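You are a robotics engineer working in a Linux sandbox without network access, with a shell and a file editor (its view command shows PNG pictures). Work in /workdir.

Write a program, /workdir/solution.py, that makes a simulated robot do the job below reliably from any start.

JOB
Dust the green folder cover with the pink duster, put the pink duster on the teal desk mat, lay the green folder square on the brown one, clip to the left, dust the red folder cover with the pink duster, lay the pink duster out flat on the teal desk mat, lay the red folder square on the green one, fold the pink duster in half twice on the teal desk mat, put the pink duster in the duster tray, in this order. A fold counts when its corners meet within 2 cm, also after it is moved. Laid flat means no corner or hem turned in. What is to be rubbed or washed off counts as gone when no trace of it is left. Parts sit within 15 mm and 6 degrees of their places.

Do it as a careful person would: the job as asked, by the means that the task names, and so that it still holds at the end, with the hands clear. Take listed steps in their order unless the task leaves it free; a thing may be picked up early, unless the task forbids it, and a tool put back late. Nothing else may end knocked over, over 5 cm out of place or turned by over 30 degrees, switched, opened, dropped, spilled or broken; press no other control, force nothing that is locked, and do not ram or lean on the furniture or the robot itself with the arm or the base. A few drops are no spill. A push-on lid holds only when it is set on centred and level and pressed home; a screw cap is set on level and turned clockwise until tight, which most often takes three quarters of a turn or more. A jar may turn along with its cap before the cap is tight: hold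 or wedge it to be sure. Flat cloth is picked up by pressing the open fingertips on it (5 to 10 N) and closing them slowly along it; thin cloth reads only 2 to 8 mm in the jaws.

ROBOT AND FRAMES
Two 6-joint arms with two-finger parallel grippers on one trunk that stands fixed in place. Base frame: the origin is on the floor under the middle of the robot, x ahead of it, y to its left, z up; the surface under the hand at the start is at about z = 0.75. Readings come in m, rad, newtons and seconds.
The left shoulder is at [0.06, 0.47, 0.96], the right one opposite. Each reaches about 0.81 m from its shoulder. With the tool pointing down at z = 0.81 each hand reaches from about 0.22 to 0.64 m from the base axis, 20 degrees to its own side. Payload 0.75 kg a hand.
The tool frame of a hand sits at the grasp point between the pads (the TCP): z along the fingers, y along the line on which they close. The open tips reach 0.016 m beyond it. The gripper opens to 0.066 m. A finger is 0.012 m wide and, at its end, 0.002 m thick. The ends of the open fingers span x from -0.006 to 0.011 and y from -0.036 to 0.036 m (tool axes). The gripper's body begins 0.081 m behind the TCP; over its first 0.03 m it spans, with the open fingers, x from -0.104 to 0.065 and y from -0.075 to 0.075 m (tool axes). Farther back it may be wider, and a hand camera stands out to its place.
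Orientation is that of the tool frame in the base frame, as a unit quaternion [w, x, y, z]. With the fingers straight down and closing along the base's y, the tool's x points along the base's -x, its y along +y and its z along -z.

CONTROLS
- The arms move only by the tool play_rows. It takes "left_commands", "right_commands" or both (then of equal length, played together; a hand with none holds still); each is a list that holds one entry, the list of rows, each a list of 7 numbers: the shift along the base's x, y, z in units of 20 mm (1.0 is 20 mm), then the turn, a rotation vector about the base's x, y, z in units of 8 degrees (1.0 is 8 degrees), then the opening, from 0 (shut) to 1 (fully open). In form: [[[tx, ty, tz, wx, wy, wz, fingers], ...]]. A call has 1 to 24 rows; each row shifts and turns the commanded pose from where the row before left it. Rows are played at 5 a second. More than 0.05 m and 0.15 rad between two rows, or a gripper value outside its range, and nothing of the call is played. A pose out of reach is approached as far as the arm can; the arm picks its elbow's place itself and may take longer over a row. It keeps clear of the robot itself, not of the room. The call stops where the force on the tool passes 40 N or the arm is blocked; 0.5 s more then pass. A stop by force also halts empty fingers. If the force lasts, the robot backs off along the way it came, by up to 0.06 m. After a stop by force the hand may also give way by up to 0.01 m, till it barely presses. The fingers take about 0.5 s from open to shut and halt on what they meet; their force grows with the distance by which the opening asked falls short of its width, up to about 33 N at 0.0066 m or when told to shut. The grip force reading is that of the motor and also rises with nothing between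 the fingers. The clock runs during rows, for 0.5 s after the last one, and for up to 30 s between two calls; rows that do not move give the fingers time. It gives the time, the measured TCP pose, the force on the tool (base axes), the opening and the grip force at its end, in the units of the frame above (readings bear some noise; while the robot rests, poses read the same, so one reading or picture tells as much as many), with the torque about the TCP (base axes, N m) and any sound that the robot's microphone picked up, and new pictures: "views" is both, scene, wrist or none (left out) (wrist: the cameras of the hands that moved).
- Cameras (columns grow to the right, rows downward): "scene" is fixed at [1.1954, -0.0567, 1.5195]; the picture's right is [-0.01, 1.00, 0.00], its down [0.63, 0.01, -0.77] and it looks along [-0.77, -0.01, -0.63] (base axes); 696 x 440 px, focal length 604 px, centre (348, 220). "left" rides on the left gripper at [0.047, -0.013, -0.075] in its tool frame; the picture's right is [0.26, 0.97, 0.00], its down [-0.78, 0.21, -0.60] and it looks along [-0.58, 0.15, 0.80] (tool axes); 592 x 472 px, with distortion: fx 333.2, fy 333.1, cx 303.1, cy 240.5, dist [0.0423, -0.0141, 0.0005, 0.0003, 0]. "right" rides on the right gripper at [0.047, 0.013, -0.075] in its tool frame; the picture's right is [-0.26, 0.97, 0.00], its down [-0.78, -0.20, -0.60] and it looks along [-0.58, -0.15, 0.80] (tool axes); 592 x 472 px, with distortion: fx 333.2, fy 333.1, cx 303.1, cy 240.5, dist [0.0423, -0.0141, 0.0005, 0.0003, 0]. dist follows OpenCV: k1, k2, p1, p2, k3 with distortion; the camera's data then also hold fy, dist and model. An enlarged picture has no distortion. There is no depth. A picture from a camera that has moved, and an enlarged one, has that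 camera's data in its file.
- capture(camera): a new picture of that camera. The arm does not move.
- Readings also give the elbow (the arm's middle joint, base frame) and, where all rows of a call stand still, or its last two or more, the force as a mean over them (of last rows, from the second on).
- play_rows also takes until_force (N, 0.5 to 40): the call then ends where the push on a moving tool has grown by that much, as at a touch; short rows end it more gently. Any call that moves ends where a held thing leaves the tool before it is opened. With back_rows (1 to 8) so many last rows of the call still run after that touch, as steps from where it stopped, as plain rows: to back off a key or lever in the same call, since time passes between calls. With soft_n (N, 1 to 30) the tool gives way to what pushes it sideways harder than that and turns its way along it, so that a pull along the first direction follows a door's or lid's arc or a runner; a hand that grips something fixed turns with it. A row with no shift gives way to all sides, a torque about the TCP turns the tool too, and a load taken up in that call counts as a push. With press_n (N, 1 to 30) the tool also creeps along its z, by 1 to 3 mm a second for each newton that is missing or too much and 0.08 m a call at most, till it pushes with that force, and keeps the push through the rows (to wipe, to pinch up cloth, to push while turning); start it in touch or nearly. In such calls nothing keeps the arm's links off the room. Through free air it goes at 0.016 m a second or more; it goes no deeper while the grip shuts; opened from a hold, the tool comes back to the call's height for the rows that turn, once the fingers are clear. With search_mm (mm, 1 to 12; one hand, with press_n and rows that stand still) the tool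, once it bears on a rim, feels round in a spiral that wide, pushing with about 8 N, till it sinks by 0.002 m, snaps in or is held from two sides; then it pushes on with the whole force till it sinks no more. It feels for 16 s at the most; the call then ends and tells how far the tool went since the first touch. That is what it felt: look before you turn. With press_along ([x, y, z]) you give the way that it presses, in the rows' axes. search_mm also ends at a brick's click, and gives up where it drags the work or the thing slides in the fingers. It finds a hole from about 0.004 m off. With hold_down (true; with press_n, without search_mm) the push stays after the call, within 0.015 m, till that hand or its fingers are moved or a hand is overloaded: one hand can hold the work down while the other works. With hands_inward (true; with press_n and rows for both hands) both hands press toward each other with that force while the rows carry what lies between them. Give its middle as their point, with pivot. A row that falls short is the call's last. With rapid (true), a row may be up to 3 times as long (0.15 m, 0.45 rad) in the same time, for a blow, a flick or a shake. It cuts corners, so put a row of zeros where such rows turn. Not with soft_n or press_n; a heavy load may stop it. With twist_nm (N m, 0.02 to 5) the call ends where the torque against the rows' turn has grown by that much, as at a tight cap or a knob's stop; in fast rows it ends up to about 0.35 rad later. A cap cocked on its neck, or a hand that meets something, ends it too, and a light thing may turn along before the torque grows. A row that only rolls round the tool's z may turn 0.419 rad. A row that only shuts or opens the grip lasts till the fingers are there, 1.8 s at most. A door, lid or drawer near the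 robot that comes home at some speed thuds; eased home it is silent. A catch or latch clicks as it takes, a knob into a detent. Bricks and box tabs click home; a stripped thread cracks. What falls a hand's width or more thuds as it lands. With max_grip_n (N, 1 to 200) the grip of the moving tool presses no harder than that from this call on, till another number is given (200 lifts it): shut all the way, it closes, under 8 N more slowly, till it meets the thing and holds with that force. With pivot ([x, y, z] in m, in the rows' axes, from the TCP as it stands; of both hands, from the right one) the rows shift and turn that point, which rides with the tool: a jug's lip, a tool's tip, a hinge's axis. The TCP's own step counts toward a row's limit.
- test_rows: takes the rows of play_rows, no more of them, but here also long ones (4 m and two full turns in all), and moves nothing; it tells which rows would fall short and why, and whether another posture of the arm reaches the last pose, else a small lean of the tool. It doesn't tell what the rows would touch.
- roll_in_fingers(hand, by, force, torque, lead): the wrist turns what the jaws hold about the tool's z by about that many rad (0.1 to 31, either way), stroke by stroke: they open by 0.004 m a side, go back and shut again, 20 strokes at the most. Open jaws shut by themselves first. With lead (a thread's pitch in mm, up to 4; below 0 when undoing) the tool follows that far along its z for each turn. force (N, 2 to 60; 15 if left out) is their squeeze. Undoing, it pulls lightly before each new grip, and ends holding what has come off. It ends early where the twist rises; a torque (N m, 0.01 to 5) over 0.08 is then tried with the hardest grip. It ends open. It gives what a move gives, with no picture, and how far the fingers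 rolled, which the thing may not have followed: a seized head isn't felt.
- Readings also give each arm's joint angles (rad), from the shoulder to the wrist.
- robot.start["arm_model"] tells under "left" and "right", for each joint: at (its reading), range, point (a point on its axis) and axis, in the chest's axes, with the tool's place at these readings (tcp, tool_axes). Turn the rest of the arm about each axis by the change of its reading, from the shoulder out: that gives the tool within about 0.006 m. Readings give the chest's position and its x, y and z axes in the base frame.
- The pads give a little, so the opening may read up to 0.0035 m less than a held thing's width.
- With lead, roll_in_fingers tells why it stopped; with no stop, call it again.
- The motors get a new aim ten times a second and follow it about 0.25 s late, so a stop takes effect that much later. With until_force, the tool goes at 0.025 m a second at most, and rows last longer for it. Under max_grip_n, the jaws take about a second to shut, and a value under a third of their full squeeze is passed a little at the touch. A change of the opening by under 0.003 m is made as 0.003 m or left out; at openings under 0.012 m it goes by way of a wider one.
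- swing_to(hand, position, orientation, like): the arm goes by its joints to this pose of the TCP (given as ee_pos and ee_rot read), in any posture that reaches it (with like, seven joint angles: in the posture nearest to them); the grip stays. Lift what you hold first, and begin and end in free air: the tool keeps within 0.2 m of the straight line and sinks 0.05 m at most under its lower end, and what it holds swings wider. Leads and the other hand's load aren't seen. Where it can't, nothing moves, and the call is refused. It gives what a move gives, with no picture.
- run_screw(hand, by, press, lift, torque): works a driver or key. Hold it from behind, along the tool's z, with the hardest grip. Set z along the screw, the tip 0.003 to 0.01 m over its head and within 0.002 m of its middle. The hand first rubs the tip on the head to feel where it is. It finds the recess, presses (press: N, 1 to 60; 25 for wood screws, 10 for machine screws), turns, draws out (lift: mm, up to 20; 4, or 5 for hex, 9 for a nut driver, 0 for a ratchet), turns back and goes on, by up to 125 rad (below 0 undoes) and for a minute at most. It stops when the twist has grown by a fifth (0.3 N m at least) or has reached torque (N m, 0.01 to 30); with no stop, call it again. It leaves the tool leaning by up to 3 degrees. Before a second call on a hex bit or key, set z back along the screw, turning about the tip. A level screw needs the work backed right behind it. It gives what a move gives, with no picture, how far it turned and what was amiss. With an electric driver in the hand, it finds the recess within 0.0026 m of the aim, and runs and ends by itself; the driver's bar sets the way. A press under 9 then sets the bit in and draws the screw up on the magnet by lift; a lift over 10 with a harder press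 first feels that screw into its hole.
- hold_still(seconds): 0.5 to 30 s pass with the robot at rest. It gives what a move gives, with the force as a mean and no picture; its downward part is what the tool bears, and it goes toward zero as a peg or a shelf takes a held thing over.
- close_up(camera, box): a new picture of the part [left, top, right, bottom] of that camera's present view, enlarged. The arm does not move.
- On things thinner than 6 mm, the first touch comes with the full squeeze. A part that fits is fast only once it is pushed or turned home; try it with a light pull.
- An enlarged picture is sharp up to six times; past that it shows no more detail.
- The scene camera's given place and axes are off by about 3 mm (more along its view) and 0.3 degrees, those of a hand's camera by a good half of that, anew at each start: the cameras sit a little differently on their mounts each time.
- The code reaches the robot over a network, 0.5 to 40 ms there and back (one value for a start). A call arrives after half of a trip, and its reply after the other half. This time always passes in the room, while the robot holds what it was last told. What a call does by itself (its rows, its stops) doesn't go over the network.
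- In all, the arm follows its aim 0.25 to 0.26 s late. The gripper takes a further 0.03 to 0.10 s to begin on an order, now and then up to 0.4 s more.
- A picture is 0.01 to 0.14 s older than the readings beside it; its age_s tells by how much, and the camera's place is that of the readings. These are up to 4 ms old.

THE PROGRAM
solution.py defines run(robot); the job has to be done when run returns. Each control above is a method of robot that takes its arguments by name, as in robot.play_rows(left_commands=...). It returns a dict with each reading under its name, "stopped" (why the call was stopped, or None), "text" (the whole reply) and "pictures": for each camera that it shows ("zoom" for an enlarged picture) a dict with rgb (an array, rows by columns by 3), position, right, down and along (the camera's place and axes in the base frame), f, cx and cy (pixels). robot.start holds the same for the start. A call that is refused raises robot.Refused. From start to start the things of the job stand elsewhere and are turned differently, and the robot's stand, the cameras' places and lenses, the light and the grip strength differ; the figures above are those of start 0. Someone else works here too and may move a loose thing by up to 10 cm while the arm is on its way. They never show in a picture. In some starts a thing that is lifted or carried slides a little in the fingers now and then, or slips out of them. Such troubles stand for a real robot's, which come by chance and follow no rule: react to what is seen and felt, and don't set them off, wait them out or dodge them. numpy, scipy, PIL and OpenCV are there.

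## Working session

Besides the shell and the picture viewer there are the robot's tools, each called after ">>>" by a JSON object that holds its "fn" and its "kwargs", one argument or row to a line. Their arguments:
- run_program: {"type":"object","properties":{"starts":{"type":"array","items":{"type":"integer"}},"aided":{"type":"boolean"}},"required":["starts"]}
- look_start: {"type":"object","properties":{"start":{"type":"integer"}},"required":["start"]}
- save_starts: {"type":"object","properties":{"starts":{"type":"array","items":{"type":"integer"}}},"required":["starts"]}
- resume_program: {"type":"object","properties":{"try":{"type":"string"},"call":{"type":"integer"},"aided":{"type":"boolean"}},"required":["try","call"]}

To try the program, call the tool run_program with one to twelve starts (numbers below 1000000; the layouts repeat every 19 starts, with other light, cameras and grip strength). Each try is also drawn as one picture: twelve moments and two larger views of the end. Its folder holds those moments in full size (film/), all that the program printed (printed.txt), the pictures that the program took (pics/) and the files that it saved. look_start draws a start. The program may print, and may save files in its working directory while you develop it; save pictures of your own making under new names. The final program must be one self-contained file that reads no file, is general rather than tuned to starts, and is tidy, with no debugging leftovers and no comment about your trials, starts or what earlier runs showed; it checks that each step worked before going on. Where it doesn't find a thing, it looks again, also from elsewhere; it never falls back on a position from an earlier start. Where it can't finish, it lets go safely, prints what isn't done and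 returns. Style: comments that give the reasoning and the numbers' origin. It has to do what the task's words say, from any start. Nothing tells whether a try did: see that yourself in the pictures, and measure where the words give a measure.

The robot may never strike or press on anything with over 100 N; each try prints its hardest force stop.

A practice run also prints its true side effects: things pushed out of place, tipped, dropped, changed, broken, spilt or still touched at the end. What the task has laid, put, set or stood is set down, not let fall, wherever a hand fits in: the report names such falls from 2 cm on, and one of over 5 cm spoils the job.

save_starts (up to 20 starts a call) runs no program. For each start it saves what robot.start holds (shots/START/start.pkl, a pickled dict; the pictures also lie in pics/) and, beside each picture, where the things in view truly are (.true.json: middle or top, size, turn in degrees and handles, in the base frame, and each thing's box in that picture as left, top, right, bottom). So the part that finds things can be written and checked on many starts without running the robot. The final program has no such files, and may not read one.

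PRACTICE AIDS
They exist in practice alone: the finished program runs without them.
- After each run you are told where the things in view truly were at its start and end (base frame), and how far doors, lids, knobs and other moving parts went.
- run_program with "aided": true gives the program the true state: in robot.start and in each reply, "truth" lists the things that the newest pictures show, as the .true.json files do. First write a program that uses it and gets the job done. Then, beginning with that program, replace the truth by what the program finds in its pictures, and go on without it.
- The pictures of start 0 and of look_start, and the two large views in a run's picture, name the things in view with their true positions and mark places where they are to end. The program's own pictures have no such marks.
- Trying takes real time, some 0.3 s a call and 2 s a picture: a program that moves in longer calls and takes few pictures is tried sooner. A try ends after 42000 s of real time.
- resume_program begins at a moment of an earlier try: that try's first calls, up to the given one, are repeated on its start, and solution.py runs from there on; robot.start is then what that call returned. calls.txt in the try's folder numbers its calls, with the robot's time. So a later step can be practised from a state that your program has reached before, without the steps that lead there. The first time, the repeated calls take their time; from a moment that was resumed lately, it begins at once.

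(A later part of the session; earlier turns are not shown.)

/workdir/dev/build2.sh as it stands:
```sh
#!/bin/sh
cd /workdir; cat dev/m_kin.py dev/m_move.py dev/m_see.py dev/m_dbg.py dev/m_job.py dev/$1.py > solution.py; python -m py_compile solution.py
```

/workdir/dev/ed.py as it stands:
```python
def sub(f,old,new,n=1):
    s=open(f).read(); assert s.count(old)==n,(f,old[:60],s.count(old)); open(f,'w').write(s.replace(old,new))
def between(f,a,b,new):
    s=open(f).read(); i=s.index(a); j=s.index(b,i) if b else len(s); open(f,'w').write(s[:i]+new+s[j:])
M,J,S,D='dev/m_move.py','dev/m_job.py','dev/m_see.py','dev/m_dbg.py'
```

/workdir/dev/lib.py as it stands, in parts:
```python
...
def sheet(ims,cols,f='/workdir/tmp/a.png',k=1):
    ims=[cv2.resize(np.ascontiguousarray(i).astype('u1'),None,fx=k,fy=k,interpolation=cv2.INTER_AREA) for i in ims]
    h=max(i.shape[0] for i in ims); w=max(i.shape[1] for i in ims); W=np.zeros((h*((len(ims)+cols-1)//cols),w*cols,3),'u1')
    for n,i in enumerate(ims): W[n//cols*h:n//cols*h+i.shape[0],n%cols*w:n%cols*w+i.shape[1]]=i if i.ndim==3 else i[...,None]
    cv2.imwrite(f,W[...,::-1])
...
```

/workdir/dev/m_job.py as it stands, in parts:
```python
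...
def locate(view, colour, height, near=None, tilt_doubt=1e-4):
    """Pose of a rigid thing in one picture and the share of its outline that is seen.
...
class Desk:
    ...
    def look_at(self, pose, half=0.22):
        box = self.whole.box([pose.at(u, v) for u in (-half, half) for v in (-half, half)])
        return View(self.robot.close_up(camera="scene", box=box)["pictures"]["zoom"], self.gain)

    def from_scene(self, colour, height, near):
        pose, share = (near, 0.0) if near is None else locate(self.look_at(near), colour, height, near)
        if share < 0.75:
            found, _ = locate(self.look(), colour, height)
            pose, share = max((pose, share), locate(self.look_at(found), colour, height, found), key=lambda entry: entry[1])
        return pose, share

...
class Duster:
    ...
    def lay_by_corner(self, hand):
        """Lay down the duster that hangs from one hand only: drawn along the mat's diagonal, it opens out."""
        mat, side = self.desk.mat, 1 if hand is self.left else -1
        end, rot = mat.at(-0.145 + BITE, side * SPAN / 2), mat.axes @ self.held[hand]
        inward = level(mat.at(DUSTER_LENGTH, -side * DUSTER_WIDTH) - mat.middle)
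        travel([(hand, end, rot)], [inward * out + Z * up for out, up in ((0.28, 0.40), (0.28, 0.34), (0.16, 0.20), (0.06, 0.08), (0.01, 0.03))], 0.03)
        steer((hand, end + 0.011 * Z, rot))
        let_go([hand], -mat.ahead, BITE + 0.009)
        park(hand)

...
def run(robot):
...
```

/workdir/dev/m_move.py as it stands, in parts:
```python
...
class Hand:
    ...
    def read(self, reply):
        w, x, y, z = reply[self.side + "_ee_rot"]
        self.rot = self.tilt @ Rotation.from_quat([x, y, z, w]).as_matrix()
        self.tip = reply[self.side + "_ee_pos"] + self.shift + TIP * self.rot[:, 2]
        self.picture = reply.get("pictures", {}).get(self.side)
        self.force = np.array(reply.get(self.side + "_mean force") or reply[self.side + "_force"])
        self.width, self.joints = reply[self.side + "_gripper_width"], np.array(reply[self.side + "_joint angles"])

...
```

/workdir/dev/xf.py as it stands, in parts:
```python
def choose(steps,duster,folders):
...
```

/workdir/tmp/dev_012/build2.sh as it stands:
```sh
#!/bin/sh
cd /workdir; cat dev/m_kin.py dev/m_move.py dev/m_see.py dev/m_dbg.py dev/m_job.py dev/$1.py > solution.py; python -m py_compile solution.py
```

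```bash
cd /workdir && python - <<'EOF'
exec(open('dev/ed.py').read())
sub(J,'''            pose, share = max((pose, share), locate(self.look_at(found), colour, height, found), key=lambda entry: entry[1])''','''            pose, share = max(locate(self.look_at(found), colour, height, found), (pose, share), key=lambda entry: entry[1])''')
sub(J,'''((0.28, 0.40), (0.28, 0.34), (0.16, 0.20), (0.06, 0.08), (0.01, 0.03))''','''((0.22, 0.38), (0.22, 0.32), (0.08, 0.20), (0.01, 0.08), (0.0, 0.03))''')
EOF
sh dev/build2.sh xf && time python dev/fake.py 10 13 1 2>&1 | grep -v soft | cut -c1-200; sh dev/build2.sh x4; python dev/fake.py 0 | tail -8
```

```text
Done.
10 t 1705
    ('r', 'rub', '[]') ([0.24, -0.04, 0.9], [1.2, 0.2, 2.1, -0.2, 0.3, -0.2])
    ('r', 'hold_aside', '[]') ([0.24, -0.19, 0.91], [0.9, -0.2, 2.5, 0.4, 0.3, -1.0])
    ('l', 'lay_down', '[]') ([0.52, -0.06, 1.08], [-0.9, 0.6, 1.1, -0.1, 0.2, 0.7])
    ('l', 'lay_by_corner', '[]') ([0.41, -0.19, 1.15], [-1.1, 0.8, 0.6, 0.0, 0.3, 0.4])
    ('l', 'lay_by_corner', 'far') ([0.43, -0.22, 1.14], [-1.1, 1.1, 0.2, 0.0, 0.3, 0.5])
    ('l', 'lay_by_corner', '[3]') ([0.43, -0.23, 1.04], [-1.1, 1.1, 0.6, 3.1, 0.2, -2.7])
    ('l', 'into_tray', '[]') ([0.3, -0.12, 0.99], [-1.2, 0.5, 1.4, -0.0, 0.2, -0.6])
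    ('l', 'into_tray', '[1, 5]') ([0.38, -0.25, 0.88], [-1.2, 1.2, 0.6, 2.2, 0.1, -3.0])
    ('l', '?', '[1]') ([0.38, -0.25, 0.89], [-1.2, 1.2, 0.6, 2.2, 0.1, -3.0])
    ('l', '?', '[]') ([0.37, -0.24, 0.9], [-1.2, 1.1, 0.8, 2.6, 0.2, 2.9])
    ('l', 'park', '[3]') ([0.26, 0.04, 1.01], [-1.2, -0.0, 2.3, 3.1, 0.4, 2.4])
    ('l', 'park', '[]') ([0.25, 0.05, 1.02], [-1.1, -0.1, 2.3, -3.0, 0.3, 2.3])
Done.
13 t 1869
    ('r', 'rub', '[]') ([0.53, 0.14, 0.89], [0.9, 1.1, 0.7, 0.6, 0.2, -1.2])
    ('r', 'hold_aside', '[]') ([0.53, 0.14, 0.91], [0.9, 1.1, 0.7, 0.6, 0.2, -1.2])
    ('r', 'pick', '[]') ([0.49, 0.14, 0.81], [0.9, 1.2, 0.9, 2.2, 0.3, -1.0])
    ('r', 'pick', '[1]') ([0.49, 0.14, 0.8], [0.9, 1.2, 0.9, 2.2, 0.3, -1.0])
    ('l', 'lay_by_corner', 'far') ([0.57, -0.11, 1.14], [-0.9, 1.0, 0.4, 0.2, 0.3, 0.7])
    ('l', 'lay_by_corner', '[]') ([0.57, -0.11, 1.11], [-0.9, 0.9, 0.6, 0.9, 0.0, -0.1])
Done.
1 t 1671
    ('r', 'rub', '[]') ([0.25, 0.03, 0.88], [1.2, 0.4, 1.8, -0.1, 0.3, -0.3])
    ('r', 'hold_aside', '[]') ([0.21, -0.03, 0.89], [1.3, 0.2, 2.1, -0.2, 0.2, -0.1])
Could not dust the green cover: dust is left on the green cover
Could not dust the green cover: dust is left on the green cover
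Could not dust the green cover: dust is left on the green cover
Could not dust the green cover: dust is left on the green cover
Not done: dust the green cover; put the duster on the mat; lay the green folder on the brown one; dust the red cover; lay the duster out flat; lay the red folder on the green one; fold the duster twice; put the duster in the tray.
0 t 4659
    ('r', 'rub', '[]') ([0.22, -0.05, 0.89], [1.2, 0.2, 2.1, -0.2, 0.3, -0.1])
real	1m13.799s
user	1m12.218s
sys	0m1.721s
```

>>> {"fn": "run_program", "kwargs": {
  "starts": [2015,2016,2017,2021,2022,2024,2025,2026,2027,2028,2030,2031]
}}

```text
start 2015: the program ran to its end; ended at 558 s after 403 calls; force stops 0; side effects: none; picture: runs/017_start2015/film.png
truly, at the start (base frame, m): pink duster middle [0.489, -0.089, 0.759], its own corners [[0.357, 0.059, 0.758], [0.351, -0.233, 0.757], [0.62, -0.237, 0.757], [0.625, 0.041, 0.757]], 98% lying open; green folder cover middle [0.44, 0.258, 0.812], turned to -0.0 degrees (shut 0.0, open 182.0); teal desk mat top [0.489, -0.089, 0.754], turned -91.0 degrees; green folder middle [0.444, 0.271, 0.806], turned -86.0 degrees; red folder cover middle [0.439, 0.286, 0.798], turned to -0.0 degrees (shut 0.0, open 182.0); red folder middle [0.443, 0.299, 0.792], turned -87.0 degrees; teal desk mat middle [0.489, -0.089, 0.752], turned -91.0 degrees; stationery drawer middle [0.414, 0.0, 0.637], slid to 0.0 (shut 0.0, open 0.27)
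truly, at the end (base frame, m): pink duster middle [0.397, 0.323, 0.766], its own corners [[0.325, 0.277, 0.767], [0.339, 0.229, 0.766], [0.334, 0.24, 0.759], [0.324, 0.288, 0.773]], 29% lying open; green folder cover middle [0.473, -0.427, 0.791], turned to -0.0 degrees (shut 0.0, open 182.0); teal desk mat top [0.489, -0.089, 0.754], turned -91.0 degrees; green folder middle [0.478, -0.413, 0.785], turned -90.0 degrees; red folder cover middle [0.465, -0.411, 0.805], turned to -0.0 degrees (shut 0.0, open 182.0); red folder middle [0.469, -0.398, 0.799], turned -87.0 degrees; dust tray top [0.438, 0.298, 0.754], turned -93.0 degrees; duster tray middle [0.438, 0.298, 0.767], turned -93.0 degrees; teal desk mat middle [0.489, -0.089, 0.752], turned -91.0 degrees
truly, parts that move: green folder cover turns from 0 (shut) to 182 (open) degrees: -0 at the start, -0 to 5.6 on the way, -0 at the end; red folder cover turns from 0 (shut) to 182 (open) degrees: -0 at the start, -0 to 7.1 on the way, -0 at the end; stationery drawer slides from 0 (shut) to 270 (open) mm: 0 at the start, 0 to 0 on the way, 0 at the end; brown folder cover turns from 0 (shut) to 182 (open) degrees: -0 at the start, -0 to -0 on the way, -0 at the end; grey folder cover turns from 0 (shut) to 182 (open) degrees: -0 at the start, -0 to -0 on the way, -0 at the end; black-spined folder cover turns from 0 (shut) to 182 (open) degrees: -0 at the start, -0 to -0 on the way, -0 at the end; yellow folder cover turns from 0 (shut) to 182 (open) degrees: -0 at the start, -0 to -0 on the way, -0 at the end
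Done.

start 2016: the program ran to its end; ended at 606 s after 395 calls; force stops 0; side effects: none; picture: runs/017_start2016/film.png
truly, at the start (base frame, m): pink duster middle [0.48, -0.085, 0.759], its own corners [[0.346, 0.06, 0.758], [0.345, -0.232, 0.757], [0.614, -0.231, 0.757], [0.614, 0.047, 0.757]], 98% lying open; green folder cover middle [0.458, 0.258, 0.812], turned to -0.0 degrees (shut 0.0, open 182.0); teal desk mat top [0.48, -0.085, 0.754], turned -90.0 degrees; green folder middle [0.463, 0.272, 0.806], turned -89.0 degrees; red folder cover middle [0.458, 0.286, 0.798], turned to -0.0 degrees (shut 0.0, open 182.0); red folder middle [0.463, 0.3, 0.792], turned -90.0 degrees; teal desk mat middle [0.48, -0.085, 0.752], turned -90.0 degrees; stationery drawer middle [0.414, 0.0, 0.637], slid to 0.0 (shut 0.0, open 0.27); duster tray middle [0.463, 0.284, 0.767], turned -90.0 degrees
truly, at the end (base frame, m): pink duster middle [0.486, -0.088, 0.757], its own corners [[0.355, 0.064, 0.757], [0.345, -0.233, 0.757], [0.61, -0.24, 0.757], [0.622, 0.059, 0.757]], 100% lying open; green folder cover middle [0.46, 0.258, 0.812], turned to -0.0 degrees (shut 0.0, open 182.0); teal desk mat top [0.48, -0.085, 0.754], turned -90.0 degrees; green folder middle [0.464, 0.272, 0.806], turned -89.0 degrees; red folder cover middle [0.459, 0.286, 0.798], turned to -0.0 degrees (shut 0.0, open 182.0); red folder middle [0.463, 0.3, 0.792], turned -90.0 degrees; duster tray middle [0.463, 0.284, 0.767], turned -90.0 degrees; teal desk mat middle [0.48, -0.085, 0.752], turned -90.0 degrees
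truly, parts that move: green folder cover turns from 0 (shut) to 182 (open) degrees: -0 at the start, -0 to -0 on the way, -0 at the end; red folder cover turns from 0 (shut) to 182 (open) degrees: -0 at the start, -0 to -0 on the way, -0 at the end; stationery drawer slides from 0 (shut) to 270 (open) mm: 0 at the start, 0 to 0 on the way, 0 at the end; brown folder cover turns from 0 (shut) to 182 (open) degrees: -0 at the start, -0 to -0 on the way, -0 at the end
Could not put the duster on the mat: the duster does not lie flat
Could not put the duster on the mat: the duster does not lie flat
Could not put the duster on the mat: the duster does not lie flat
Could not put the duster on the mat: the duster does not lie flat
Not done: put the duster on the mat; lay the green folder on the brown one; dust the red cover; lay the duster out flat; lay the red folder on the green one; fold the duster twice; put the duster in the tray.

start 2017: the program ran to its end; ended at 606 s after 395 calls; force stops 0; side effects: none; picture: runs/017_start2017/film.png
truly, at the start (base frame, m): pink duster middle [0.441, -0.138, 0.759], its own corners [[0.302, 0.002, 0.758], [0.312, -0.29, 0.757], [0.581, -0.279, 0.757], [0.57, -0.001, 0.757]], 98% lying open; green folder cover middle [0.432, 0.202, 0.812], turned to -0.0 degrees (shut 0.0, open 182.0); teal desk mat top [0.441, -0.138, 0.754], turned -88.0 degrees; green folder middle [0.436, 0.216, 0.806], turned -85.0 degrees; red folder cover middle [0.431, 0.23, 0.798], turned to -0.0 degrees (shut 0.0, open 182.0); red folder middle [0.434, 0.244, 0.792], turned -86.0 degrees; teal desk mat middle [0.441, -0.138, 0.752], turned -88.0 degrees; duster tray middle [0.435, 0.229, 0.767], turned -86.0 degrees
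truly, at the end (base frame, m): pink duster middle [0.395, 0.278, 0.771], its own corners [[0.331, 0.217, 0.772], [0.333, 0.205, 0.763], [0.329, 0.208, 0.758], [0.333, 0.229, 0.776]], 23% lying open; teal desk mat top [0.441, -0.138, 0.754], turned -88.0 degrees; green folder middle [0.432, -0.481, 0.785], turned -89.0 degrees; red folder cover middle [0.43, -0.496, 0.805], turned to -0.0 degrees (shut 0.0, open 182.0); red folder middle [0.434, -0.483, 0.799], turned -91.0 degrees; dust tray top [0.438, 0.228, 0.754], turned -89.0 degrees; duster tray middle [0.438, 0.228, 0.767], turned -89.0 degrees; teal desk mat middle [0.441, -0.138, 0.752], turned -88.0 degrees; brown folder middle [0.43, -0.475, 0.771], turned -89.0 degrees
truly, parts that move: green folder cover turns from 0 (shut) to 182 (open) degrees: -0 at the start, -0 to 13.6 on the way, -0 at the end; red folder cover turns from 0 (shut) to 182 (open) degrees: -0 at the start, -0 to -0 on the way, -0 at the end; stationery drawer slides from 0 (shut) to 270 (open) mm: 0 at the start, 0 to 0 on the way, 0 at the end; brown folder cover turns from 0 (shut) to 182 (open) degrees: -0 at the start, -0 to -0 on the way, -0 at the end; grey folder cover turns from 0 (shut) to 182 (open) degrees: -0 at the start, -0 to -0 on the way, -0 at the end
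Done.

start 2021: the program ran to its end; ended at 591 s after 369 calls; force stops 0; side effects: none; picture: runs/017_start2021/film.png
truly, at the start (base frame, m): pink duster middle [0.48, -0.085, 0.759], its own corners [[0.346, 0.06, 0.758], [0.345, -0.232, 0.757], [0.614, -0.231, 0.757], [0.614, 0.047, 0.757]], 98% lying open; green folder cover middle [0.454, 0.238, 0.812], turned to -0.0 degrees (shut 0.0, open 182.0); teal desk mat top [0.48, -0.085, 0.754], turned -90.0 degrees; green folder middle [0.458, 0.252, 0.806], turned -89.0 degrees; red folder cover middle [0.454, 0.266, 0.798], turned to -0.0 degrees (shut 0.0, open 182.0); red folder middle [0.458, 0.28, 0.792], turned -90.0 degrees; teal desk mat middle [0.48, -0.085, 0.752], turned -90.0 degrees; stationery drawer middle [0.414, 0.0, 0.637], slid to 0.0 (shut 0.0, open 0.27)
truly, at the end (base frame, m): pink duster middle [0.482, -0.085, 0.757], its own corners [[0.352, 0.068, 0.757], [0.342, -0.229, 0.759], [0.61, -0.236, 0.757], [0.616, 0.061, 0.758]], 100% lying open; green folder cover middle [0.456, 0.238, 0.812], turned to -0.0 degrees (shut 0.0, open 182.0); teal desk mat top [0.48, -0.085, 0.754], turned -90.0 degrees; green folder middle [0.46, 0.252, 0.806], turned -89.0 degrees; red folder cover middle [0.455, 0.266, 0.798], turned to -0.0 degrees (shut 0.0, open 182.0); red folder middle [0.459, 0.28, 0.792], turned -90.0 degrees; duster tray middle [0.459, 0.264, 0.767], turned -90.0 degrees
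truly, parts that move: green folder cover turns from 0 (shut) to 182 (open) degrees: -0 at the start, -0 to -0 on the way, -0 at the end; red folder cover turns from 0 (shut) to 182 (open) degrees: -0 at the start, -0 to -0 on the way, -0 at the end; stationery drawer slides from 0 (shut) to 270 (open) mm: 0 at the start, 0 to 0 on the way, 0 at the end; brown folder cover turns from 0 (shut) to 182 (open) degrees: -0 at the start, -0 to -0 on the way, -0 at the end; grey folder cover turns from 0 (shut) to 182 (open) degrees: -0 at the start, -0 to -0 on the way, -0 at the end
Could not put the duster on the mat: the duster does not lie flat
Could not put the duster on the mat: the duster does not lie flat
Could not put the duster on the mat: the duster does not lie flat
Could not put the duster on the mat: the duster does not lie flat
Not done: put the duster on the mat; lay the green folder on the brown one; dust the red cover; lay the duster out flat; lay the red folder on the green one; fold the duster twice; put the duster in the tray.

start 2022: the program ran to its end; ended at 568 s after 385 calls; force stops 0; side effects: none; picture: runs/017_start2022/film.png
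truly, at the start (base frame, m): pink duster middle [0.497, -0.086, 0.759], its own corners [[0.362, 0.058, 0.758], [0.363, -0.234, 0.757], [0.633, -0.23, 0.757], [0.63, 0.048, 0.757]], 98% lying open; green folder cover middle [0.435, 0.213, 0.812], turned to -0.0 degrees (shut 0.0, open 182.0); teal desk mat top [0.497, -0.086, 0.754], turned -90.0 degrees; green folder middle [0.439, 0.227, 0.806], turned -86.0 degrees; red folder cover middle [0.434, 0.241, 0.798], turned to -0.0 degrees (shut 0.0, open 182.0); red folder middle [0.438, 0.255, 0.792], turned -87.0 degrees; teal desk mat middle [0.497, -0.086, 0.752], turned -90.0 degrees; duster tray middle [0.438, 0.239, 0.767], turned -87.0 degrees
truly, at the end (base frame, m): pink duster middle [0.407, 0.241, 0.767], its own corners [[0.352, 0.163, 0.77], [0.351, 0.164, 0.761], [0.343, 0.176, 0.759], [0.348, 0.174, 0.777]], 25% lying open; green folder cover middle [0.47, -0.443, 0.791], turned to -0.0 degrees (shut 0.0, open 182.0); teal desk mat top [0.497, -0.086, 0.754], turned -90.0 degrees; green folder middle [0.475, -0.429, 0.785], turned -90.0 degrees; red folder cover middle [0.473, -0.443, 0.805], turned to -0.0 degrees (shut 0.0, open 182.0); red folder middle [0.477, -0.43, 0.799], turned -90.0 degrees; dust tray top [0.441, 0.234, 0.754], turned -87.0 degrees; duster tray middle [0.441, 0.234, 0.767], turned -87.0 degrees
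truly, parts that move: green folder cover turns from 0 (shut) to 182 (open) degrees: -0 at the start, -0 to 0.6 on the way, -0 at the end; red folder cover turns from 0 (shut) to 182 (open) degrees: -0 at the start, -0 to 0.4 on the way, -0 at the end; brown folder cover turns from 0 (shut) to 182 (open) degrees: -0 at the start, -0 to -0 on the way, -0 at the end; grey folder cover turns from 0 (shut) to 182 (open) degrees: -0 at the start, -0 to -0 on the way, -0 at the end; stationery drawer slides from 0 (shut) to 270 (open) mm: 0 at the start, 0 to 0 on the way, 0 at the end
Done.

start 2024: the program ran to its end; ended at 594 s after 365 calls; force stops 1, the hardest at 41 N; side effects: none; picture: runs/017_start2024/film.png
truly, at the start (base frame, m): pink duster middle [0.444, -0.244, 0.759], its own corners [[0.304, -0.104, 0.758], [0.316, -0.396, 0.757], [0.585, -0.383, 0.757], [0.572, -0.105, 0.757]], 99% lying open; green folder cover middle [0.381, 0.088, 0.812], turned to -0.0 degrees (shut 0.0, open 182.0); teal desk mat top [0.444, -0.243, 0.754], turned -88.0 degrees; green folder middle [0.385, 0.102, 0.806], turned -89.0 degrees; red folder cover middle [0.381, 0.116, 0.798], turned to -0.0 degrees (shut 0.0, open 182.0); red folder middle [0.385, 0.13, 0.792], turned -90.0 degrees; dust tray top [0.385, 0.114, 0.754], turned -90.0 degrees; duster tray middle [0.385, 0.114, 0.767], turned -90.0 degrees; teal desk mat middle [0.444, -0.243, 0.752], turned -88.0 degrees; index card middle [0.66, 0.17, 0.751], turned -87.0 degrees
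truly, at the end (base frame, m): pink duster middle [0.353, 0.176, 0.773], its own corners [[0.275, 0.128, 0.769], [0.282, 0.124, 0.757], [0.285, 0.138, 0.758], [0.277, 0.133, 0.777]], 21% lying open; teal desk mat top [0.444, -0.243, 0.754], turned -88.0 degrees; green folder middle [0.43, -0.577, 0.785], turned -89.0 degrees; red folder cover middle [0.426, -0.592, 0.805], turned to -0.0 degrees (shut 0.0, open 182.0); red folder middle [0.43, -0.578, 0.799], turned -89.0 degrees; dust tray top [0.385, 0.116, 0.754], turned -92.0 degrees; duster tray middle [0.385, 0.116, 0.767], turned -92.0 degrees; teal desk mat middle [0.444, -0.243, 0.752], turned -88.0 degrees; stationery drawer middle [0.364, -0.15, 0.637], slid to 0.0 (shut 0.0, open 0.27)
truly, parts that move: green folder cover turns from 0 (shut) to 182 (open) degrees: -0 at the start, -0 to 1.5 on the way, -0 at the end; red folder cover turns from 0 (shut) to 182 (open) degrees: -0 at the start, -0 to 1.4 on the way, -0 at the end; brown folder cover turns from 0 (shut) to 182 (open) degrees: -0 at the start, -0 to -0 on the way, -0 at the end; grey folder cover turns from 0 (shut) to 182 (open) degrees: -0 at the start, -0 to -0 on the way, -0 at the end; stationery drawer slides from 0 (shut) to 270 (open) mm: 0 at the start, 0 to 0 on the way, 0 at the end; black-spined folder cover turns from 0 (shut) to 182 (open) degrees: -0 at the start, -0 to -0 on the way, -0 at the end; yellow folder cover turns from 0 (shut) to 182 (open) degrees: -0 at the start, -0 to -0 on the way, -0 at the end
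Could not dust the red cover: stopped in row 3 (right hand): the force on the tool passed its limit at 41 N (the readings are from after the stop); the commanded pose is now the measured one
Done.

start 2025: the program ran to its end; ended at 552 s after 385 calls; force stops 0; side effects: none; picture: runs/017_start2025/film.png
truly, at the start (base frame, m): pink duster middle [0.48, -0.085, 0.759], its own corners [[0.346, 0.06, 0.758], [0.345, -0.232, 0.757], [0.614, -0.231, 0.757], [0.614, 0.047, 0.757]], 98% lying open; green folder cover middle [0.499, 0.243, 0.812], turned to -0.0 degrees (shut 0.0, open 182.0); teal desk mat top [0.48, -0.085, 0.754], turned -90.0 degrees; green folder middle [0.504, 0.257, 0.806], turned -90.0 degrees; red folder cover middle [0.499, 0.271, 0.798], turned to -0.0 degrees (shut 0.0, open 182.0); red folder middle [0.504, 0.285, 0.792], turned -91.0 degrees; teal desk mat middle [0.48, -0.085, 0.752], turned -90.0 degrees; duster tray middle [0.504, 0.269, 0.767], turned -91.0 degrees
truly, at the end (base frame, m): pink duster middle [0.475, 0.268, 0.766], its own corners [[0.405, 0.206, 0.767], [0.419, 0.182, 0.764], [0.415, 0.195, 0.76], [0.413, 0.213, 0.775]], 27% lying open; green folder cover middle [0.472, -0.44, 0.791], turned to -0.0 degrees (shut 0.0, open 182.0); teal desk mat top [0.48, -0.085, 0.754], turned -90.0 degrees; green folder middle [0.476, -0.426, 0.785], turned -91.0 degrees; red folder cover middle [0.472, -0.437, 0.805], turned to -0.0 degrees (shut 0.0, open 182.0); red folder middle [0.477, -0.423, 0.799], turned -89.0 degrees; dust tray top [0.507, 0.258, 0.754], turned -92.0 degrees; teal desk mat middle [0.48, -0.085, 0.752], turned -90.0 degrees; brown folder middle [0.48, -0.425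, 0.771], turned -89.0 degrees
truly, parts that move: green folder cover turns from 0 (shut) to 182 (open) degrees: -0 at the start, -0 to -0 on the way, -0 at the end; red folder cover turns from 0 (shut) to 182 (open) degrees: -0 at the start, -0 to 0.7 on the way, -0 at the end; brown folder cover turns from 0 (shut) to 182 (open) degrees: -0 at the start, -0 to -0 on the way, -0 at the end; grey folder cover turns from 0 (shut) to 182 (open) degrees: -0 at the start, -0 to -0 on the way, -0 at the end; stationery drawer slides from 0 (shut) to 270 (open) mm: 0 at the start, 0 to 0 on the way, 0 at the end
Done.

start 2026: the program ran to its end; ended at 621 s after 405 calls; force stops 0; side effects: none; picture: runs/017_start2026/film.png
truly, at the start (base frame, m): pink duster middle [0.484, -0.095, 0.759], its own corners [[0.355, 0.055, 0.758], [0.344, -0.237, 0.757], [0.613, -0.245, 0.757], [0.622, 0.033, 0.757]], 99% lying open; green folder cover middle [0.477, 0.244, 0.812], turned to -0.0 degrees (shut 0.0, open 182.0); teal desk mat top [0.484, -0.095, 0.754], turned -92.0 degrees; green folder middle [0.481, 0.257, 0.806], turned -88.0 degrees; red folder cover middle [0.476, 0.272, 0.798], turned to -0.0 degrees (shut 0.0, open 182.0); red folder middle [0.481, 0.285, 0.792], turned -89.0 degrees; teal desk mat middle [0.484, -0.095, 0.752], turned -92.0 degrees; duster tray middle [0.481, 0.27, 0.767], turned -89.0 degrees; stationery drawer middle [0.414, 0.0, 0.637], slid to 0.0 (shut 0.0, open 0.27)
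truly, at the end (base frame, m): pink duster middle [0.437, 0.282, 0.767], its own corners [[0.378, 0.206, 0.768], [0.375, 0.209, 0.762], [0.373, 0.216, 0.758], [0.37, 0.218, 0.776]], 27% lying open; green folder cover middle [0.507, -0.479, 0.791], turned to -0.0 degrees (shut 0.0, open 182.0); teal desk mat top [0.484, -0.095, 0.754], turned -92.0 degrees; green folder middle [0.508, -0.465, 0.785], turned -78.0 degrees; red folder cover middle [0.477, -0.448, 0.805], turned to -0.0 degrees (shut 0.0, open 182.0); red folder middle [0.482, -0.434, 0.799], turned -89.0 degrees; dust tray top [0.481, 0.263, 0.754], turned -89.0 degrees; duster tray middle [0.481, 0.263, 0.767], turned -89.0 degrees
truly, parts that move: green folder cover turns from 0 (shut) to 182 (open) degrees: -0 at the start, -0 to 1.1 on the way, -0 at the end; red folder cover turns from 0 (shut) to 182 (open) degrees: -0 at the start, -0 to 4.3 on the way, -0 at the end; stationery drawer slides from 0 (shut) to 270 (open) mm: 0 at the start, 0 to 0 on the way, 0 at the end; brown folder cover turns from 0 (shut) to 182 (open) degrees: -0 at the start, -0 to -0 on the way, -0 at the end; grey folder cover turns from 0 (shut) to 182 (open) degrees: -0 at the start, -0 to -0 on the way, -0 at the end
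Done.

start 2027: the program ran to its end; ended at 675 s after 436 calls; force stops 0; side effects: none; picture: runs/017_start2027/film.png
truly, at the start (base frame, m): pink duster middle [0.555, -0.09, 0.759], its own corners [[0.417, 0.052, 0.758], [0.425, -0.24, 0.757], [0.694, -0.231, 0.757], [0.685, 0.047, 0.757]], 98% lying open; green folder cover middle [0.494, 0.242, 0.812], turned to -0.0 degrees (shut 0.0, open 182.0); teal desk mat top [0.556, -0.089, 0.754], turned -88.0 degrees; green folder middle [0.499, 0.256, 0.806], turned -90.0 degrees; red folder cover middle [0.494, 0.27, 0.798], turned to -0.0 degrees (shut 0.0, open 182.0); red folder middle [0.499, 0.284, 0.792], turned -91.0 degrees; teal desk mat middle [0.556, -0.089, 0.752], turned -88.0 degrees; duster tray middle [0.499, 0.268, 0.767], turned -91.0 degrees; stationery drawer middle [0.464, 0.0, 0.637], slid to 0.0 (shut 0.0, open 0.27)
truly, at the end (base frame, m): pink duster middle [0.466, 0.277, 0.767], its own corners [[0.393, 0.22, 0.769], [0.4, 0.197, 0.761], [0.397, 0.216, 0.758], [0.408, 0.217, 0.775]], 27% lying open; green folder cover middle [0.52, -0.435, 0.791], turned to -0.0 degrees (shut 0.0, open 182.0); teal desk mat top [0.556, -0.089, 0.754], turned -88.0 degrees; green folder middle [0.524, -0.422, 0.785], turned -91.0 degrees; red folder cover middle [0.514, -0.437, 0.805], turned to -0.0 degrees (shut 0.0, open 182.0); red folder middle [0.519, -0.424, 0.799], turned -91.0 degrees; dust tray top [0.501, 0.262, 0.754], turned -93.0 degrees; duster tray middle [0.501, 0.262, 0.767], turned -93.0 degrees
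truly, parts that move: green folder cover turns from 0 (shut) to 182 (open) degrees: -0 at the start, -0 to 0.2 on the way, -0 at the end; red folder cover turns from 0 (shut) to 182 (open) degrees: -0 at the start, -0 to 0.9 on the way, -0 at the end; stationery drawer slides from 0 (shut) to 270 (open) mm: 0 at the start, 0 to 0 on the way, 0 at the end; brown folder cover turns from 0 (shut) to 182 (open) degrees: -0 at the start, -0 to -0 on the way, -0 at the end; grey folder cover turns from 0 (shut) to 182 (open) degrees: -0 at the start, -0 to -0 on the way, -0 at the end
Done.

start 2028: the program ran to its end; ended at 652 s after 406 calls; force stops 0; side effects: none; picture: runs/017_start2028/film.png
truly, at the start (base frame, m): pink duster middle [0.43, -0.185, 0.759], its own corners [[0.296, -0.04, 0.758], [0.295, -0.332, 0.757], [0.564, -0.331, 0.757], [0.564, -0.053, 0.757]], 98% lying open; green folder cover middle [0.397, 0.154, 0.812], turned to -0.0 degrees (shut 0.0, open 182.0); teal desk mat top [0.43, -0.185, 0.754], turned -90.0 degrees; green folder middle [0.402, 0.167, 0.806], turned -90.0 degrees; red folder cover middle [0.398, 0.182, 0.798], turned to -0.0 degrees (shut 0.0, open 182.0); red folder middle [0.402, 0.195, 0.792], turned -91.0 degrees; teal desk mat middle [0.43, -0.185, 0.752], turned -90.0 degrees; duster tray middle [0.402, 0.18, 0.767], turned -91.0 degrees
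truly, at the end (base frame, m): pink duster middle [0.43, -0.179, 0.757], its own corners [[0.293, -0.036, 0.756], [0.297, -0.329, 0.758], [0.563, -0.322, 0.757], [0.557, -0.027, 0.757]], 100% lying open; green folder cover middle [0.421, -0.544, 0.791], turned to -0.0 degrees (shut 0.0, open 182.0); teal desk mat top [0.43, -0.185, 0.754], turned -90.0 degrees; green folder middle [0.425, -0.531, 0.785], turned -89.0 degrees; red folder cover middle [0.401, -0.099, 0.772], turned to -0.0 degrees (shut 0.0, open 182.0); red folder middle [0.406, -0.086, 0.766], turned -92.0 degrees; dust tray top [0.405, 0.165, 0.754], turned -93.0 degrees; duster tray middle [0.405, 0.165, 0.767], turned -93.0 degrees; teal desk mat middle [0.43, -0.185, 0.752], turned -90.0 degrees
truly, parts that move: green folder cover turns from 0 (shut) to 182 (open) degrees: -0 at the start, -0 to 1.4 on the way, -0 at the end; red folder cover turns from 0 (shut) to 182 (open) degrees: -0 at the start, -0 to -0 on the way, -0 at the end; brown folder cover turns from 0 (shut) to 182 (open) degrees: -0 at the start, -0 to -0 on the way, -0 at the end; grey folder cover turns from 0 (shut) to 182 (open) degrees: -0 at the start, -0 to -0 on the way, -0 at the end; stationery drawer slides from 0 (shut) to 270 (open) mm: 0 at the start, 0 to 0 on the way, 0 at the end
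Could not lay the red folder on the green one: what was held slipped out of the fingers
Could not lay the red folder on the green one: the red folder is not in the jaws
Could not lay the red folder on the green one: the red folder is not in the jaws
Could not lay the red folder on the green one: the red folder is not in the jaws
Not done: lay the red folder on the green one; fold the duster twice; put the duster in the tray.

start 2030: the program ran to its end; ended at 647 s after 378 calls; force stops 0; side effects: none; picture: runs/017_start2030/film.png
truly, at the start (base frame, m): pink duster middle [0.479, -0.088, 0.759], its own corners [[0.344, 0.056, 0.758], [0.346, -0.236, 0.757], [0.615, -0.231, 0.757], [0.612, 0.047, 0.757]], 100% lying open; green folder cover middle [0.419, 0.259, 0.812], turned to -0.0 degrees (shut 0.0, open 182.0); teal desk mat top [0.479, -0.087, 0.754], turned -89.0 degrees; green folder middle [0.424, 0.273, 0.806], turned -89.0 degrees; red folder cover middle [0.419, 0.287, 0.798], turned to -0.0 degrees (shut 0.0, open 182.0); red folder middle [0.424, 0.301, 0.792], turned -90.0 degrees; duster tray middle [0.424, 0.285, 0.767], turned -90.0 degrees; teal desk mat middle [0.479, -0.087, 0.752], turned -89.0 degrees; index card middle [0.66, 0.32, 0.751], turned -87.0 degrees
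truly, at the end (base frame, m): pink duster middle [0.482, -0.086, 0.757], its own corners [[0.343, 0.057, 0.757], [0.349, -0.238, 0.757], [0.615, -0.231, 0.757], [0.609, 0.066, 0.757]], 100% lying open; green folder cover middle [0.427, -0.444, 0.791], turned to -0.0 degrees (shut 0.0, open 182.0); teal desk mat top [0.479, -0.087, 0.754], turned -89.0 degrees; green folder middle [0.431, -0.43, 0.785], turned -87.0 degrees; red folder cover middle [0.44, 0.276, 0.798], turned to -0.0 degrees (shut 0.0, open 182.0); red folder middle [0.446, 0.289, 0.792], turned -96.0 degrees; duster tray middle [0.446, 0.285, 0.767], turned -96.0 degrees; brown folder middle [0.43, -0.425, 0.771], turned -89.0 degrees; brown folder cover middle [0.426, -0.439, 0.777], turned to -0.0 degrees (shut 0.0, open 182.0); grey folder middle [0.43, -0.425, 0.757], turned -90.0 degrees; teal desk mat middle [0.479, -0.087, 0.752], turned -89.0 degrees
truly, parts that move: green folder cover turns from 0 (shut) to 182 (open) degrees: -0 at the start, -0 to 0.9 on the way, -0 at the end; red folder cover turns from 0 (shut) to 182 (open) degrees: -0 at the start, -0 to 19.7 on the way, -0 at the end; brown folder cover turns from 0 (shut) to 182 (open) degrees: -0 at the start, -0 to -0 on the way, -0 at the end; grey folder cover turns from 0 (shut) to 182 (open) degrees: -0 at the start, -0 to -0 on the way, -0 at the end
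Could not lay the red folder on the green one: the red folder is not in the jaws
Could not lay the red folder on the green one: the red folder is not in the jaws
Could not lay the red folder on the green one: the red folder is not in the jaws
Could not lay the red folder on the green one: the red folder is not in the jaws
Not done: lay the red folder on the green one; fold the duster twice; put the duster in the tray.

start 2031: the program ran to its end; ended at 669 s after 447 calls; force stops 0; side effects: none; picture: runs/017_start2031/film.png
truly, at the start (base frame, m): pink duster middle [0.502, -0.092, 0.759], its own corners [[0.37, 0.055, 0.758], [0.365, -0.237, 0.757], [0.634, -0.239, 0.757], [0.638, 0.039, 0.757]], 98% lying open; green folder cover middle [0.486, 0.248, 0.812], turned to -0.0 degrees (shut 0.0, open 182.0); teal desk mat top [0.502, -0.092, 0.754], turned -91.0 degrees; green folder middle [0.491, 0.262, 0.806], turned -90.0 degrees; red folder cover middle [0.487, 0.276, 0.798], turned to -0.0 degrees (shut 0.0, open 182.0); red folder middle [0.492, 0.29, 0.792], turned -91.0 degrees; teal desk mat middle [0.502, -0.092, 0.752], turned -91.0 degrees; duster tray middle [0.491, 0.274, 0.767], turned -91.0 degrees
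truly, at the end (base frame, m): pink duster middle [0.448, 0.286, 0.767], its own corners [[0.372, 0.234, 0.769], [0.383, 0.205, 0.763], [0.377, 0.225, 0.76], [0.383, 0.231, 0.777]], 28% lying open; green folder cover middle [0.476, -0.439, 0.791], turned to -0.0 degrees (shut 0.0, open 182.0); teal desk mat top [0.502, -0.092, 0.754], turned -91.0 degrees; green folder middle [0.481, -0.425, 0.785], turned -90.0 degrees; red folder cover middle [0.474, -0.442, 0.805], turned to -0.0 degrees (shut 0.0, open 182.0); red folder middle [0.478, -0.429, 0.799], turned -91.0 degrees; dust tray top [0.493, 0.267, 0.754], turned -93.0 degrees; duster tray middle [0.493, 0.267, 0.767], turned -93.0 degrees
truly, parts that move: green folder cover turns from 0 (shut) to 182 (open) degrees: -0 at the start, -0 to 1.4 on the way, -0 at the end; red folder cover turns from 0 (shut) to 182 (open) degrees: -0 at the start, -0 to 0.8 on the way, -0 at the end; brown folder cover turns from 0 (shut) to 182 (open) degrees: -0 at the start, -0 to -0 on the way, -0 at the end; grey folder cover turns from 0 (shut) to 182 (open) degrees: -0 at the start, -0 to -0 on the way, -0 at the end; stationery drawer slides from 0 (shut) to 270 (open) mm: 0 at the start, 0 to 0 on the way, 0 at the end
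Done.
```

```bash
cd /workdir
for d in runs/017_*; do echo "== ${d##*start}"; grep -E "^# at laid" $d/trace.txt | head -4 | cut -c1-120; done; for d in runs/017_*; do echo -n "${d##*start} "; grep -E "^# dust" $d/trace.txt | cut -c8-150 | tr '\n' '|'; echo; done
```

```text
== 2015
# at laid short=3 filled=1.02 [357 48] [346 -247] [620 -251] [627 49]
# at laid short=3 filled=1.03 [355 52] [341 -249] [613 -253] [627 49]
# at laid short=3 filled=1.03 [355 52] [341 -248] [613 -253] [627 49]
== 2016
# at laid short=31 filled=0.87 [356 55] [346 -237] [614 -244] [624 22]
# at laid short=28 filled=0.88 [358 57] [345 -236] [612 -246] [622 23]
# at laid short=35 filled=0.87 [357 46] [344 -235] [612 -247] [625 15]
# at laid short=22 filled=0.86 [358 60] [342 -232] [610 -246] [625 29]
== 2017
# at laid short=22 filled=0.99 [300 -3] [308 -304] [570 -286] [548 -3]
# at laid short=-0 filled=1.00 [286 1] [306 -300] [576 -278] [555 20]
# at laid short=23 filled=1.03 [289 -8] [308 -297] [578 -287] [535 7]
# at laid short=1 filled=1.01 [287 -5] [308 -303] [578 -282] [555 18]
== 2021
# at laid short=105 filled=0.99 [348 72] [351 -228] [617 -232] [620 -40]
# at laid short=99 filled=0.99 [348 65] [353 -236] [619 -232] [620 -35]
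# at laid short=99 filled=1.00 [348 63] [353 -237] [618 -234] [619 -36]
# at laid short=100 filled=0.99 [350 65] [349 -234] [615 -237] [620 -40]
== 2022
# at laid short=1 filled=1.01 [358 70] [357 -229] [627 -232] [628 66]
# at laid short=2 filled=1.01 [355 66] [352 -234] [620 -232] [623 68]
# at laid short=2 filled=1.01 [355 66] [352 -234] [621 -232] [623 68]
== 2024
# at laid short=6 filled=1.00 [306 -88] [307 -389] [578 -392] [570 -93]
# at laid short=11 filled=1.02 [304 -95] [309 -394] [580 -380] [562 -81]
# at laid short=10 filled=1.02 [303 -95] [309 -394] [580 -380] [562 -81]
== 2025
# at laid short=6 filled=1.02 [346 64] [348 -232] [615 -226] [610 72]
# at laid short=5 filled=1.01 [346 68] [345 -229] [613 -229] [611 70]
# at laid short=5 filled=1.01 [346 67] [345 -229] [613 -229] [611 68]
== 2026
# at laid short=2 filled=1.01 [358 60] [350 -238] [619 -243] [625 57]
# at laid short=4 filled=1.01 [358 59] [347 -238] [617 -246] [624 53]
# at laid short=4 filled=1.01 [358 59] [347 -238] [617 -246] [624 53]
== 2027
# at laid short=7 filled=1.01 [422 55] [428 -243] [693 -231] [691 68]
# at laid short=2 filled=1.01 [420 52] [428 -245] [697 -235] [688 64]
# at laid short=2 filled=1.01 [420 52] [428 -245] [697 -235] [688 64]
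== 2028
# at laid short=3 filled=1.01 [300 -31] [299 -330] [566 -328] [568 -28]
# at laid short=15 filled=1.00 [298 -49] [303 -331] [571 -332] [565 -33]
# at laid short=7 filled=1.01 [300 -30] [300 -331] [569 -324] [563 -24]
== 2030
# at laid short=3 filled=1.01 [333 59] [341 -239] [608 -228] [600 71]
# at laid short=4 filled=1.01 [337 56] [342 -240] [610 -232] [604 65]
== 2031
# at laid short=22 filled=1.01 [372 56] [366 -240] [635 -245] [630 33]
# at laid short=1 filled=1.01 [366 59] [366 -240] [635 -239] [635 59]
# at laid short=5 filled=1.01 [370 58] [365 -239] [635 -237] [635 61]
# at laid short=3 filled=1.00 [368 59] [365 -239] [635 -237] [635 61]
2015 total med 0.147 hidden 3 low [] changed []|total med 0.113 hidden 7 low [] changed []|
2016 total med 0.155 hidden 28 low [] changed [(4 3 14)]|
2017 total med 0.154 hidden 0 low [] changed []|total med 0.12 hidden 0 low [] changed []|
2021 total med 0.152 hidden 3 low [(8 5 -469) (9 2 33)] changed []|total med 0.152 hidden 3 low [(8 5 -188)] changed [(8 5 280) (9 2 104)]|total med 0.151 hidden 4 low [(9 2 -400)] changed []|
2022 total med 0.153 hidden 0 low [] changed []|total med 0.123 hidden 0 low [] changed []|
2024 total med 0.157 hidden 0 low [] changed []|total med 0.118 hidden 0 low [] changed []|
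2025 total med 0.155 hidden 0 low [] changed []|total med 0.121 hidden 0 low [] changed []|
2026 total med 0.153 hidden 0 low [] changed []|total med 0.124 hidden 0 low [] changed []|
2027 total med 0.158 hidden 0 low [] changed []|total med 0.117 hidden 0 low [] changed []|
2028 total med 0.162 hidden 0 low [] changed []|total med 0.115 hidden 0 low [] changed []|
2030 total med 0.162 hidden 0 low [] changed []|total med 0.117 hidden 0 low [] changed []|
2031 total med 0.156 hidden 0 low [] changed []|total med 0.122 hidden 0 low [] changed []|
```

```bash
cd /workdir && sed -n '/### lay the red/,$p' runs/017_start2028/trace.txt | cut -c1-140 | head -52
```

```text
### lay the red folder on the green one
## find from_scene red [410 195 799] -0.8 0.99
slide_out:1284 t=492.9 l [363 350 1001] e=[0 5 2] ln=2 F=[-5 2 -2] w=66.0 g=0  
slide_out:1284 t=492.9 r [357 43 813] e=[-1 -9 -1] ln=54 F=[-2 -7 5] w=66.0 g=0 q4=1.8 
# moved? red [0 0 0] 0.89
slide_out:1288 t=494.3 r [358 69 796] e=[-1 -10 0] ln=55 F=[-2 -6 5] w=66.0 g=0 q4=1.9 
slide_out:1289 t=495.2 r [360 82 788] e=[1 -10 -1] ln=56 F=[-6 -9 4] w=66.0 g=0 q4=1.9 
push:1250 t=497.1 l [414 245 840] e=[3 4 6] ln=1 F=[1 -1 3] w=66.0 g=0  
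push:1251 t=498.3 l [412 242 810] e=[4 5 5] ln=0 F=[1 0 3] w=66.0 g=0  
push:1252 t=499.4 l [412 241 801] e=[5 5 13] ln=0 F=[-6 5 17] w=64.9 g=0  
push:1255 t=501.5 l [412 345 833] e=[0 4 0] ln=1 F=[6 -3 -1] w=66.0 g=0  
push:1256 t=502.7 l [414 341 815] e=[2 4 6] ln=1 F=[1 1 3] w=66.0 g=0  
push:1257 t=503.8 l [409 334 796] e=[-1 5 4] ln=0 F=[-2 3 3] w=66.0 g=0  
push:1259 t=504.7 l [411 324 794] e=[-2 7 3] ln=0 F=[-5 4 1] w=66.0 g=0  
push:1262 t=505.8 l [413 290 795] e=[0 12 3] ln=0 F=[-4 5 3] w=66.0 g=0  
push:1263 t=506.5 l [412 278 795] e=[0 10 3] ln=0 F=[-6 7 4] w=66.0 g=0  
push:1264 t=508.2 l [410 301 904] e=[-2 3 -7] ln=1 F=[0 0 -3] w=66.0 g=0  
slide_out:1294 t=509.8 r [356 21 799] e=[-2 -1 -10] ln=55 F=[5 7 -6] w=66.0 g=0 q4=2.0 
park:650 t=514.8 l [167 219 1022] e=[7 -1 2] ln=1 F=[3 -5 3] w=66.0 g=0  
park:650 t=514.8 r [162 -223 1022] e=[2 -3 2] ln=1 F=[1 0 -5] w=66.0 g=0  
## find from_scene red [412 155 799] -0.4 0.99
## find from_scene green [430 -529 792] 0.4 0.93
pick:1301 t=519.1 r [385 -22 848] e=[1 -2 9] ln=54 F=[2 1 4] w=59.8 g=0  
# moved? red [0 1 0] 0.92
pick:1304 t=520.8 r [389 6 808] e=[1 -9 0] ln=55 F=[-4 -5 4] w=59.8 g=0 q4=1.8 
pick:1305 t=522.1 r [395 46 793] e=[0 -8 -1] ln=55 F=[-5 -7 5] w=59.8 g=0 q4=1.7 
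pick:1306 t=523.0 r [399 61 782] e=[0 -8 -2] ln=55 F=[-7 -9 4] w=59.8 g=0 q4=1.7 
pick:1313 t=526.4 r [397 78 853] e=[-2 -6 -23] ln=67 F=[4 5 -7] w=14.3 g=19 q4=1.9 
pick:1319 t=527.6 r [394 67 908] e=[-5 -2 -23] ln=67 F=[8 9 -10] w=14.6 g=20 q4=1.8 
carry_over:1323 t=530.5 r [404 -187 936] e=[0 0 0] ln=69 F=[-3 0 0] w=0.0 g=19  stopped in row 9 (right hand): the held thing left the tool;
Traceback (most recent call last):
  File "solution.py" line 1474 in run
    step()
    ~~~~^^
  File "solution.py" line 1465 in <lambda>
    "lay the red folder on the green one": lambda: folders.stack("red" RED_TOP "green" BROWN_TOP + FOLDER_THICKNESS),
                                                   ~~~~~~~~~~~~~^^^^^^^^^^^^^^^^^^^^^^^^^^^^^^^^^^^^^^^^^^^^^^^^^^^^^^^
  File "solution.py" line 1423 in stack
    self.carry_over(self.beside_stack())
    ~~~~~~~~~~~~~~~^^^^^^^^^^^^^^^^^^^^^
  File "solution.py" line 1323 in carry_over
    play(self.right.path().to(at_height(tip max(self.right.aim[2] tip[2] + 0.08)) rot step=0.03))
    ~~~~^^^^^^^^^^^^^^^^^^^^^^^^^^^^^^^^^^^^^^^^^^^^^^^^^^^^^^^^^^^^^^^^^^^^^^^^^^^^^^^^^^^^^^^^^^^^^
  File "solution.py" line 231 in play
    raise Slipped("what was held slipped out of the fingers")
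<run_path>.Slipped: what was held slipped out of the fingers

let_go_saf:1449 t=532.4 l [173 219 1078] e=[6 0 0] ln=1 F=[-4 4 -4] w=66.0 g=0  
let_go_saf:1449 t=534.6 r [396 -254 940] e=[2 2 -2] ln=69 F=[8 0 -3] w=50.0 g=0  
park:650 t=539.1 l [168 217 1022] e=[8 -3 2] ln=1 F=[3 -5 1] w=66.0 g=0  
park:650 t=539.1 r [163 -223 1022] e=[3 -3 2] ln=1 F=[-2 -6 -5] w=66.0 g=0  
### lay the red folder on the green one
```

```bash
cd /workdir && cat > tmp/s.py <<'EOF'
exec(open('/workdir/dev/lib.py').read())
# usage: s.py cols scale file...
fs=sum([sorted(glob.glob(a)) for a in sys.argv[3:]],[]); print([f.split('/')[1][-4:]+f.split('/')[-1][:12] for f in fs])
sheet([cv2.imread(f)[...,::-1] for f in fs],int(sys.argv[1]),k=float(sys.argv[2]))
EOF
ls runs/017_start2028/v*.png | xargs -n1 basename | tr '\n' ' '; ls runs/017_start2028/film; python tmp/s.py 4 .5 'runs/017_start2028/v*raised*.png' 'runs/017_start2030/v*raised*.png' 'runs/017_start2016/v00[7-9]*laid*.png' 'runs/017_start2021/v00[7-9]*laid*.png'
```

```text
v001_wrist_left.png v002_wrist_right.png v003_cover_scene.png v004_cover_scene.png v005_cover_scene.png v006_laid_scene.png v007_slid_scene.png v008_raised_scene.png v009_carried_scene.png v010_lowered_scene.png v011_square_scene.png v012_square_scene.png v013_square_scene.png v014_square_scene.png v015_square_scene.png v016_wrist_left.png v017_wrist_right.png v018_cover_scene.png v019_cover_scene.png v020_cover_scene.png v021_laid_scene.png v022_wrist_left.png v023_wrist_right.png v024_laid_scene.png v025_slid_scene.png v026_raised_scene.png v027_raised_scene.png v028_slid_scene.png v029_raised_scene.png v030_slid_scene.png v031_raised_scene.png 00_0s.png
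01_29s.png
02_54s.png
03_89s.png
04_137s.png
05_168s.png
06_236s.png
07_283s.png
08_392s.png
09_539s.png
10_590s.png
11_652s.png
['2028v008_raised_', '2028v026_raised_', '2028v027_raised_', '2028v029_raised_', '2028v031_raised_', '2030v008_raised_', '2030v022_raised_', '2030v024_raised_', '2030v026_raised_', '2030v028_raised_', '2016v009_laid_sc', '2021v008_laid_sc']
```

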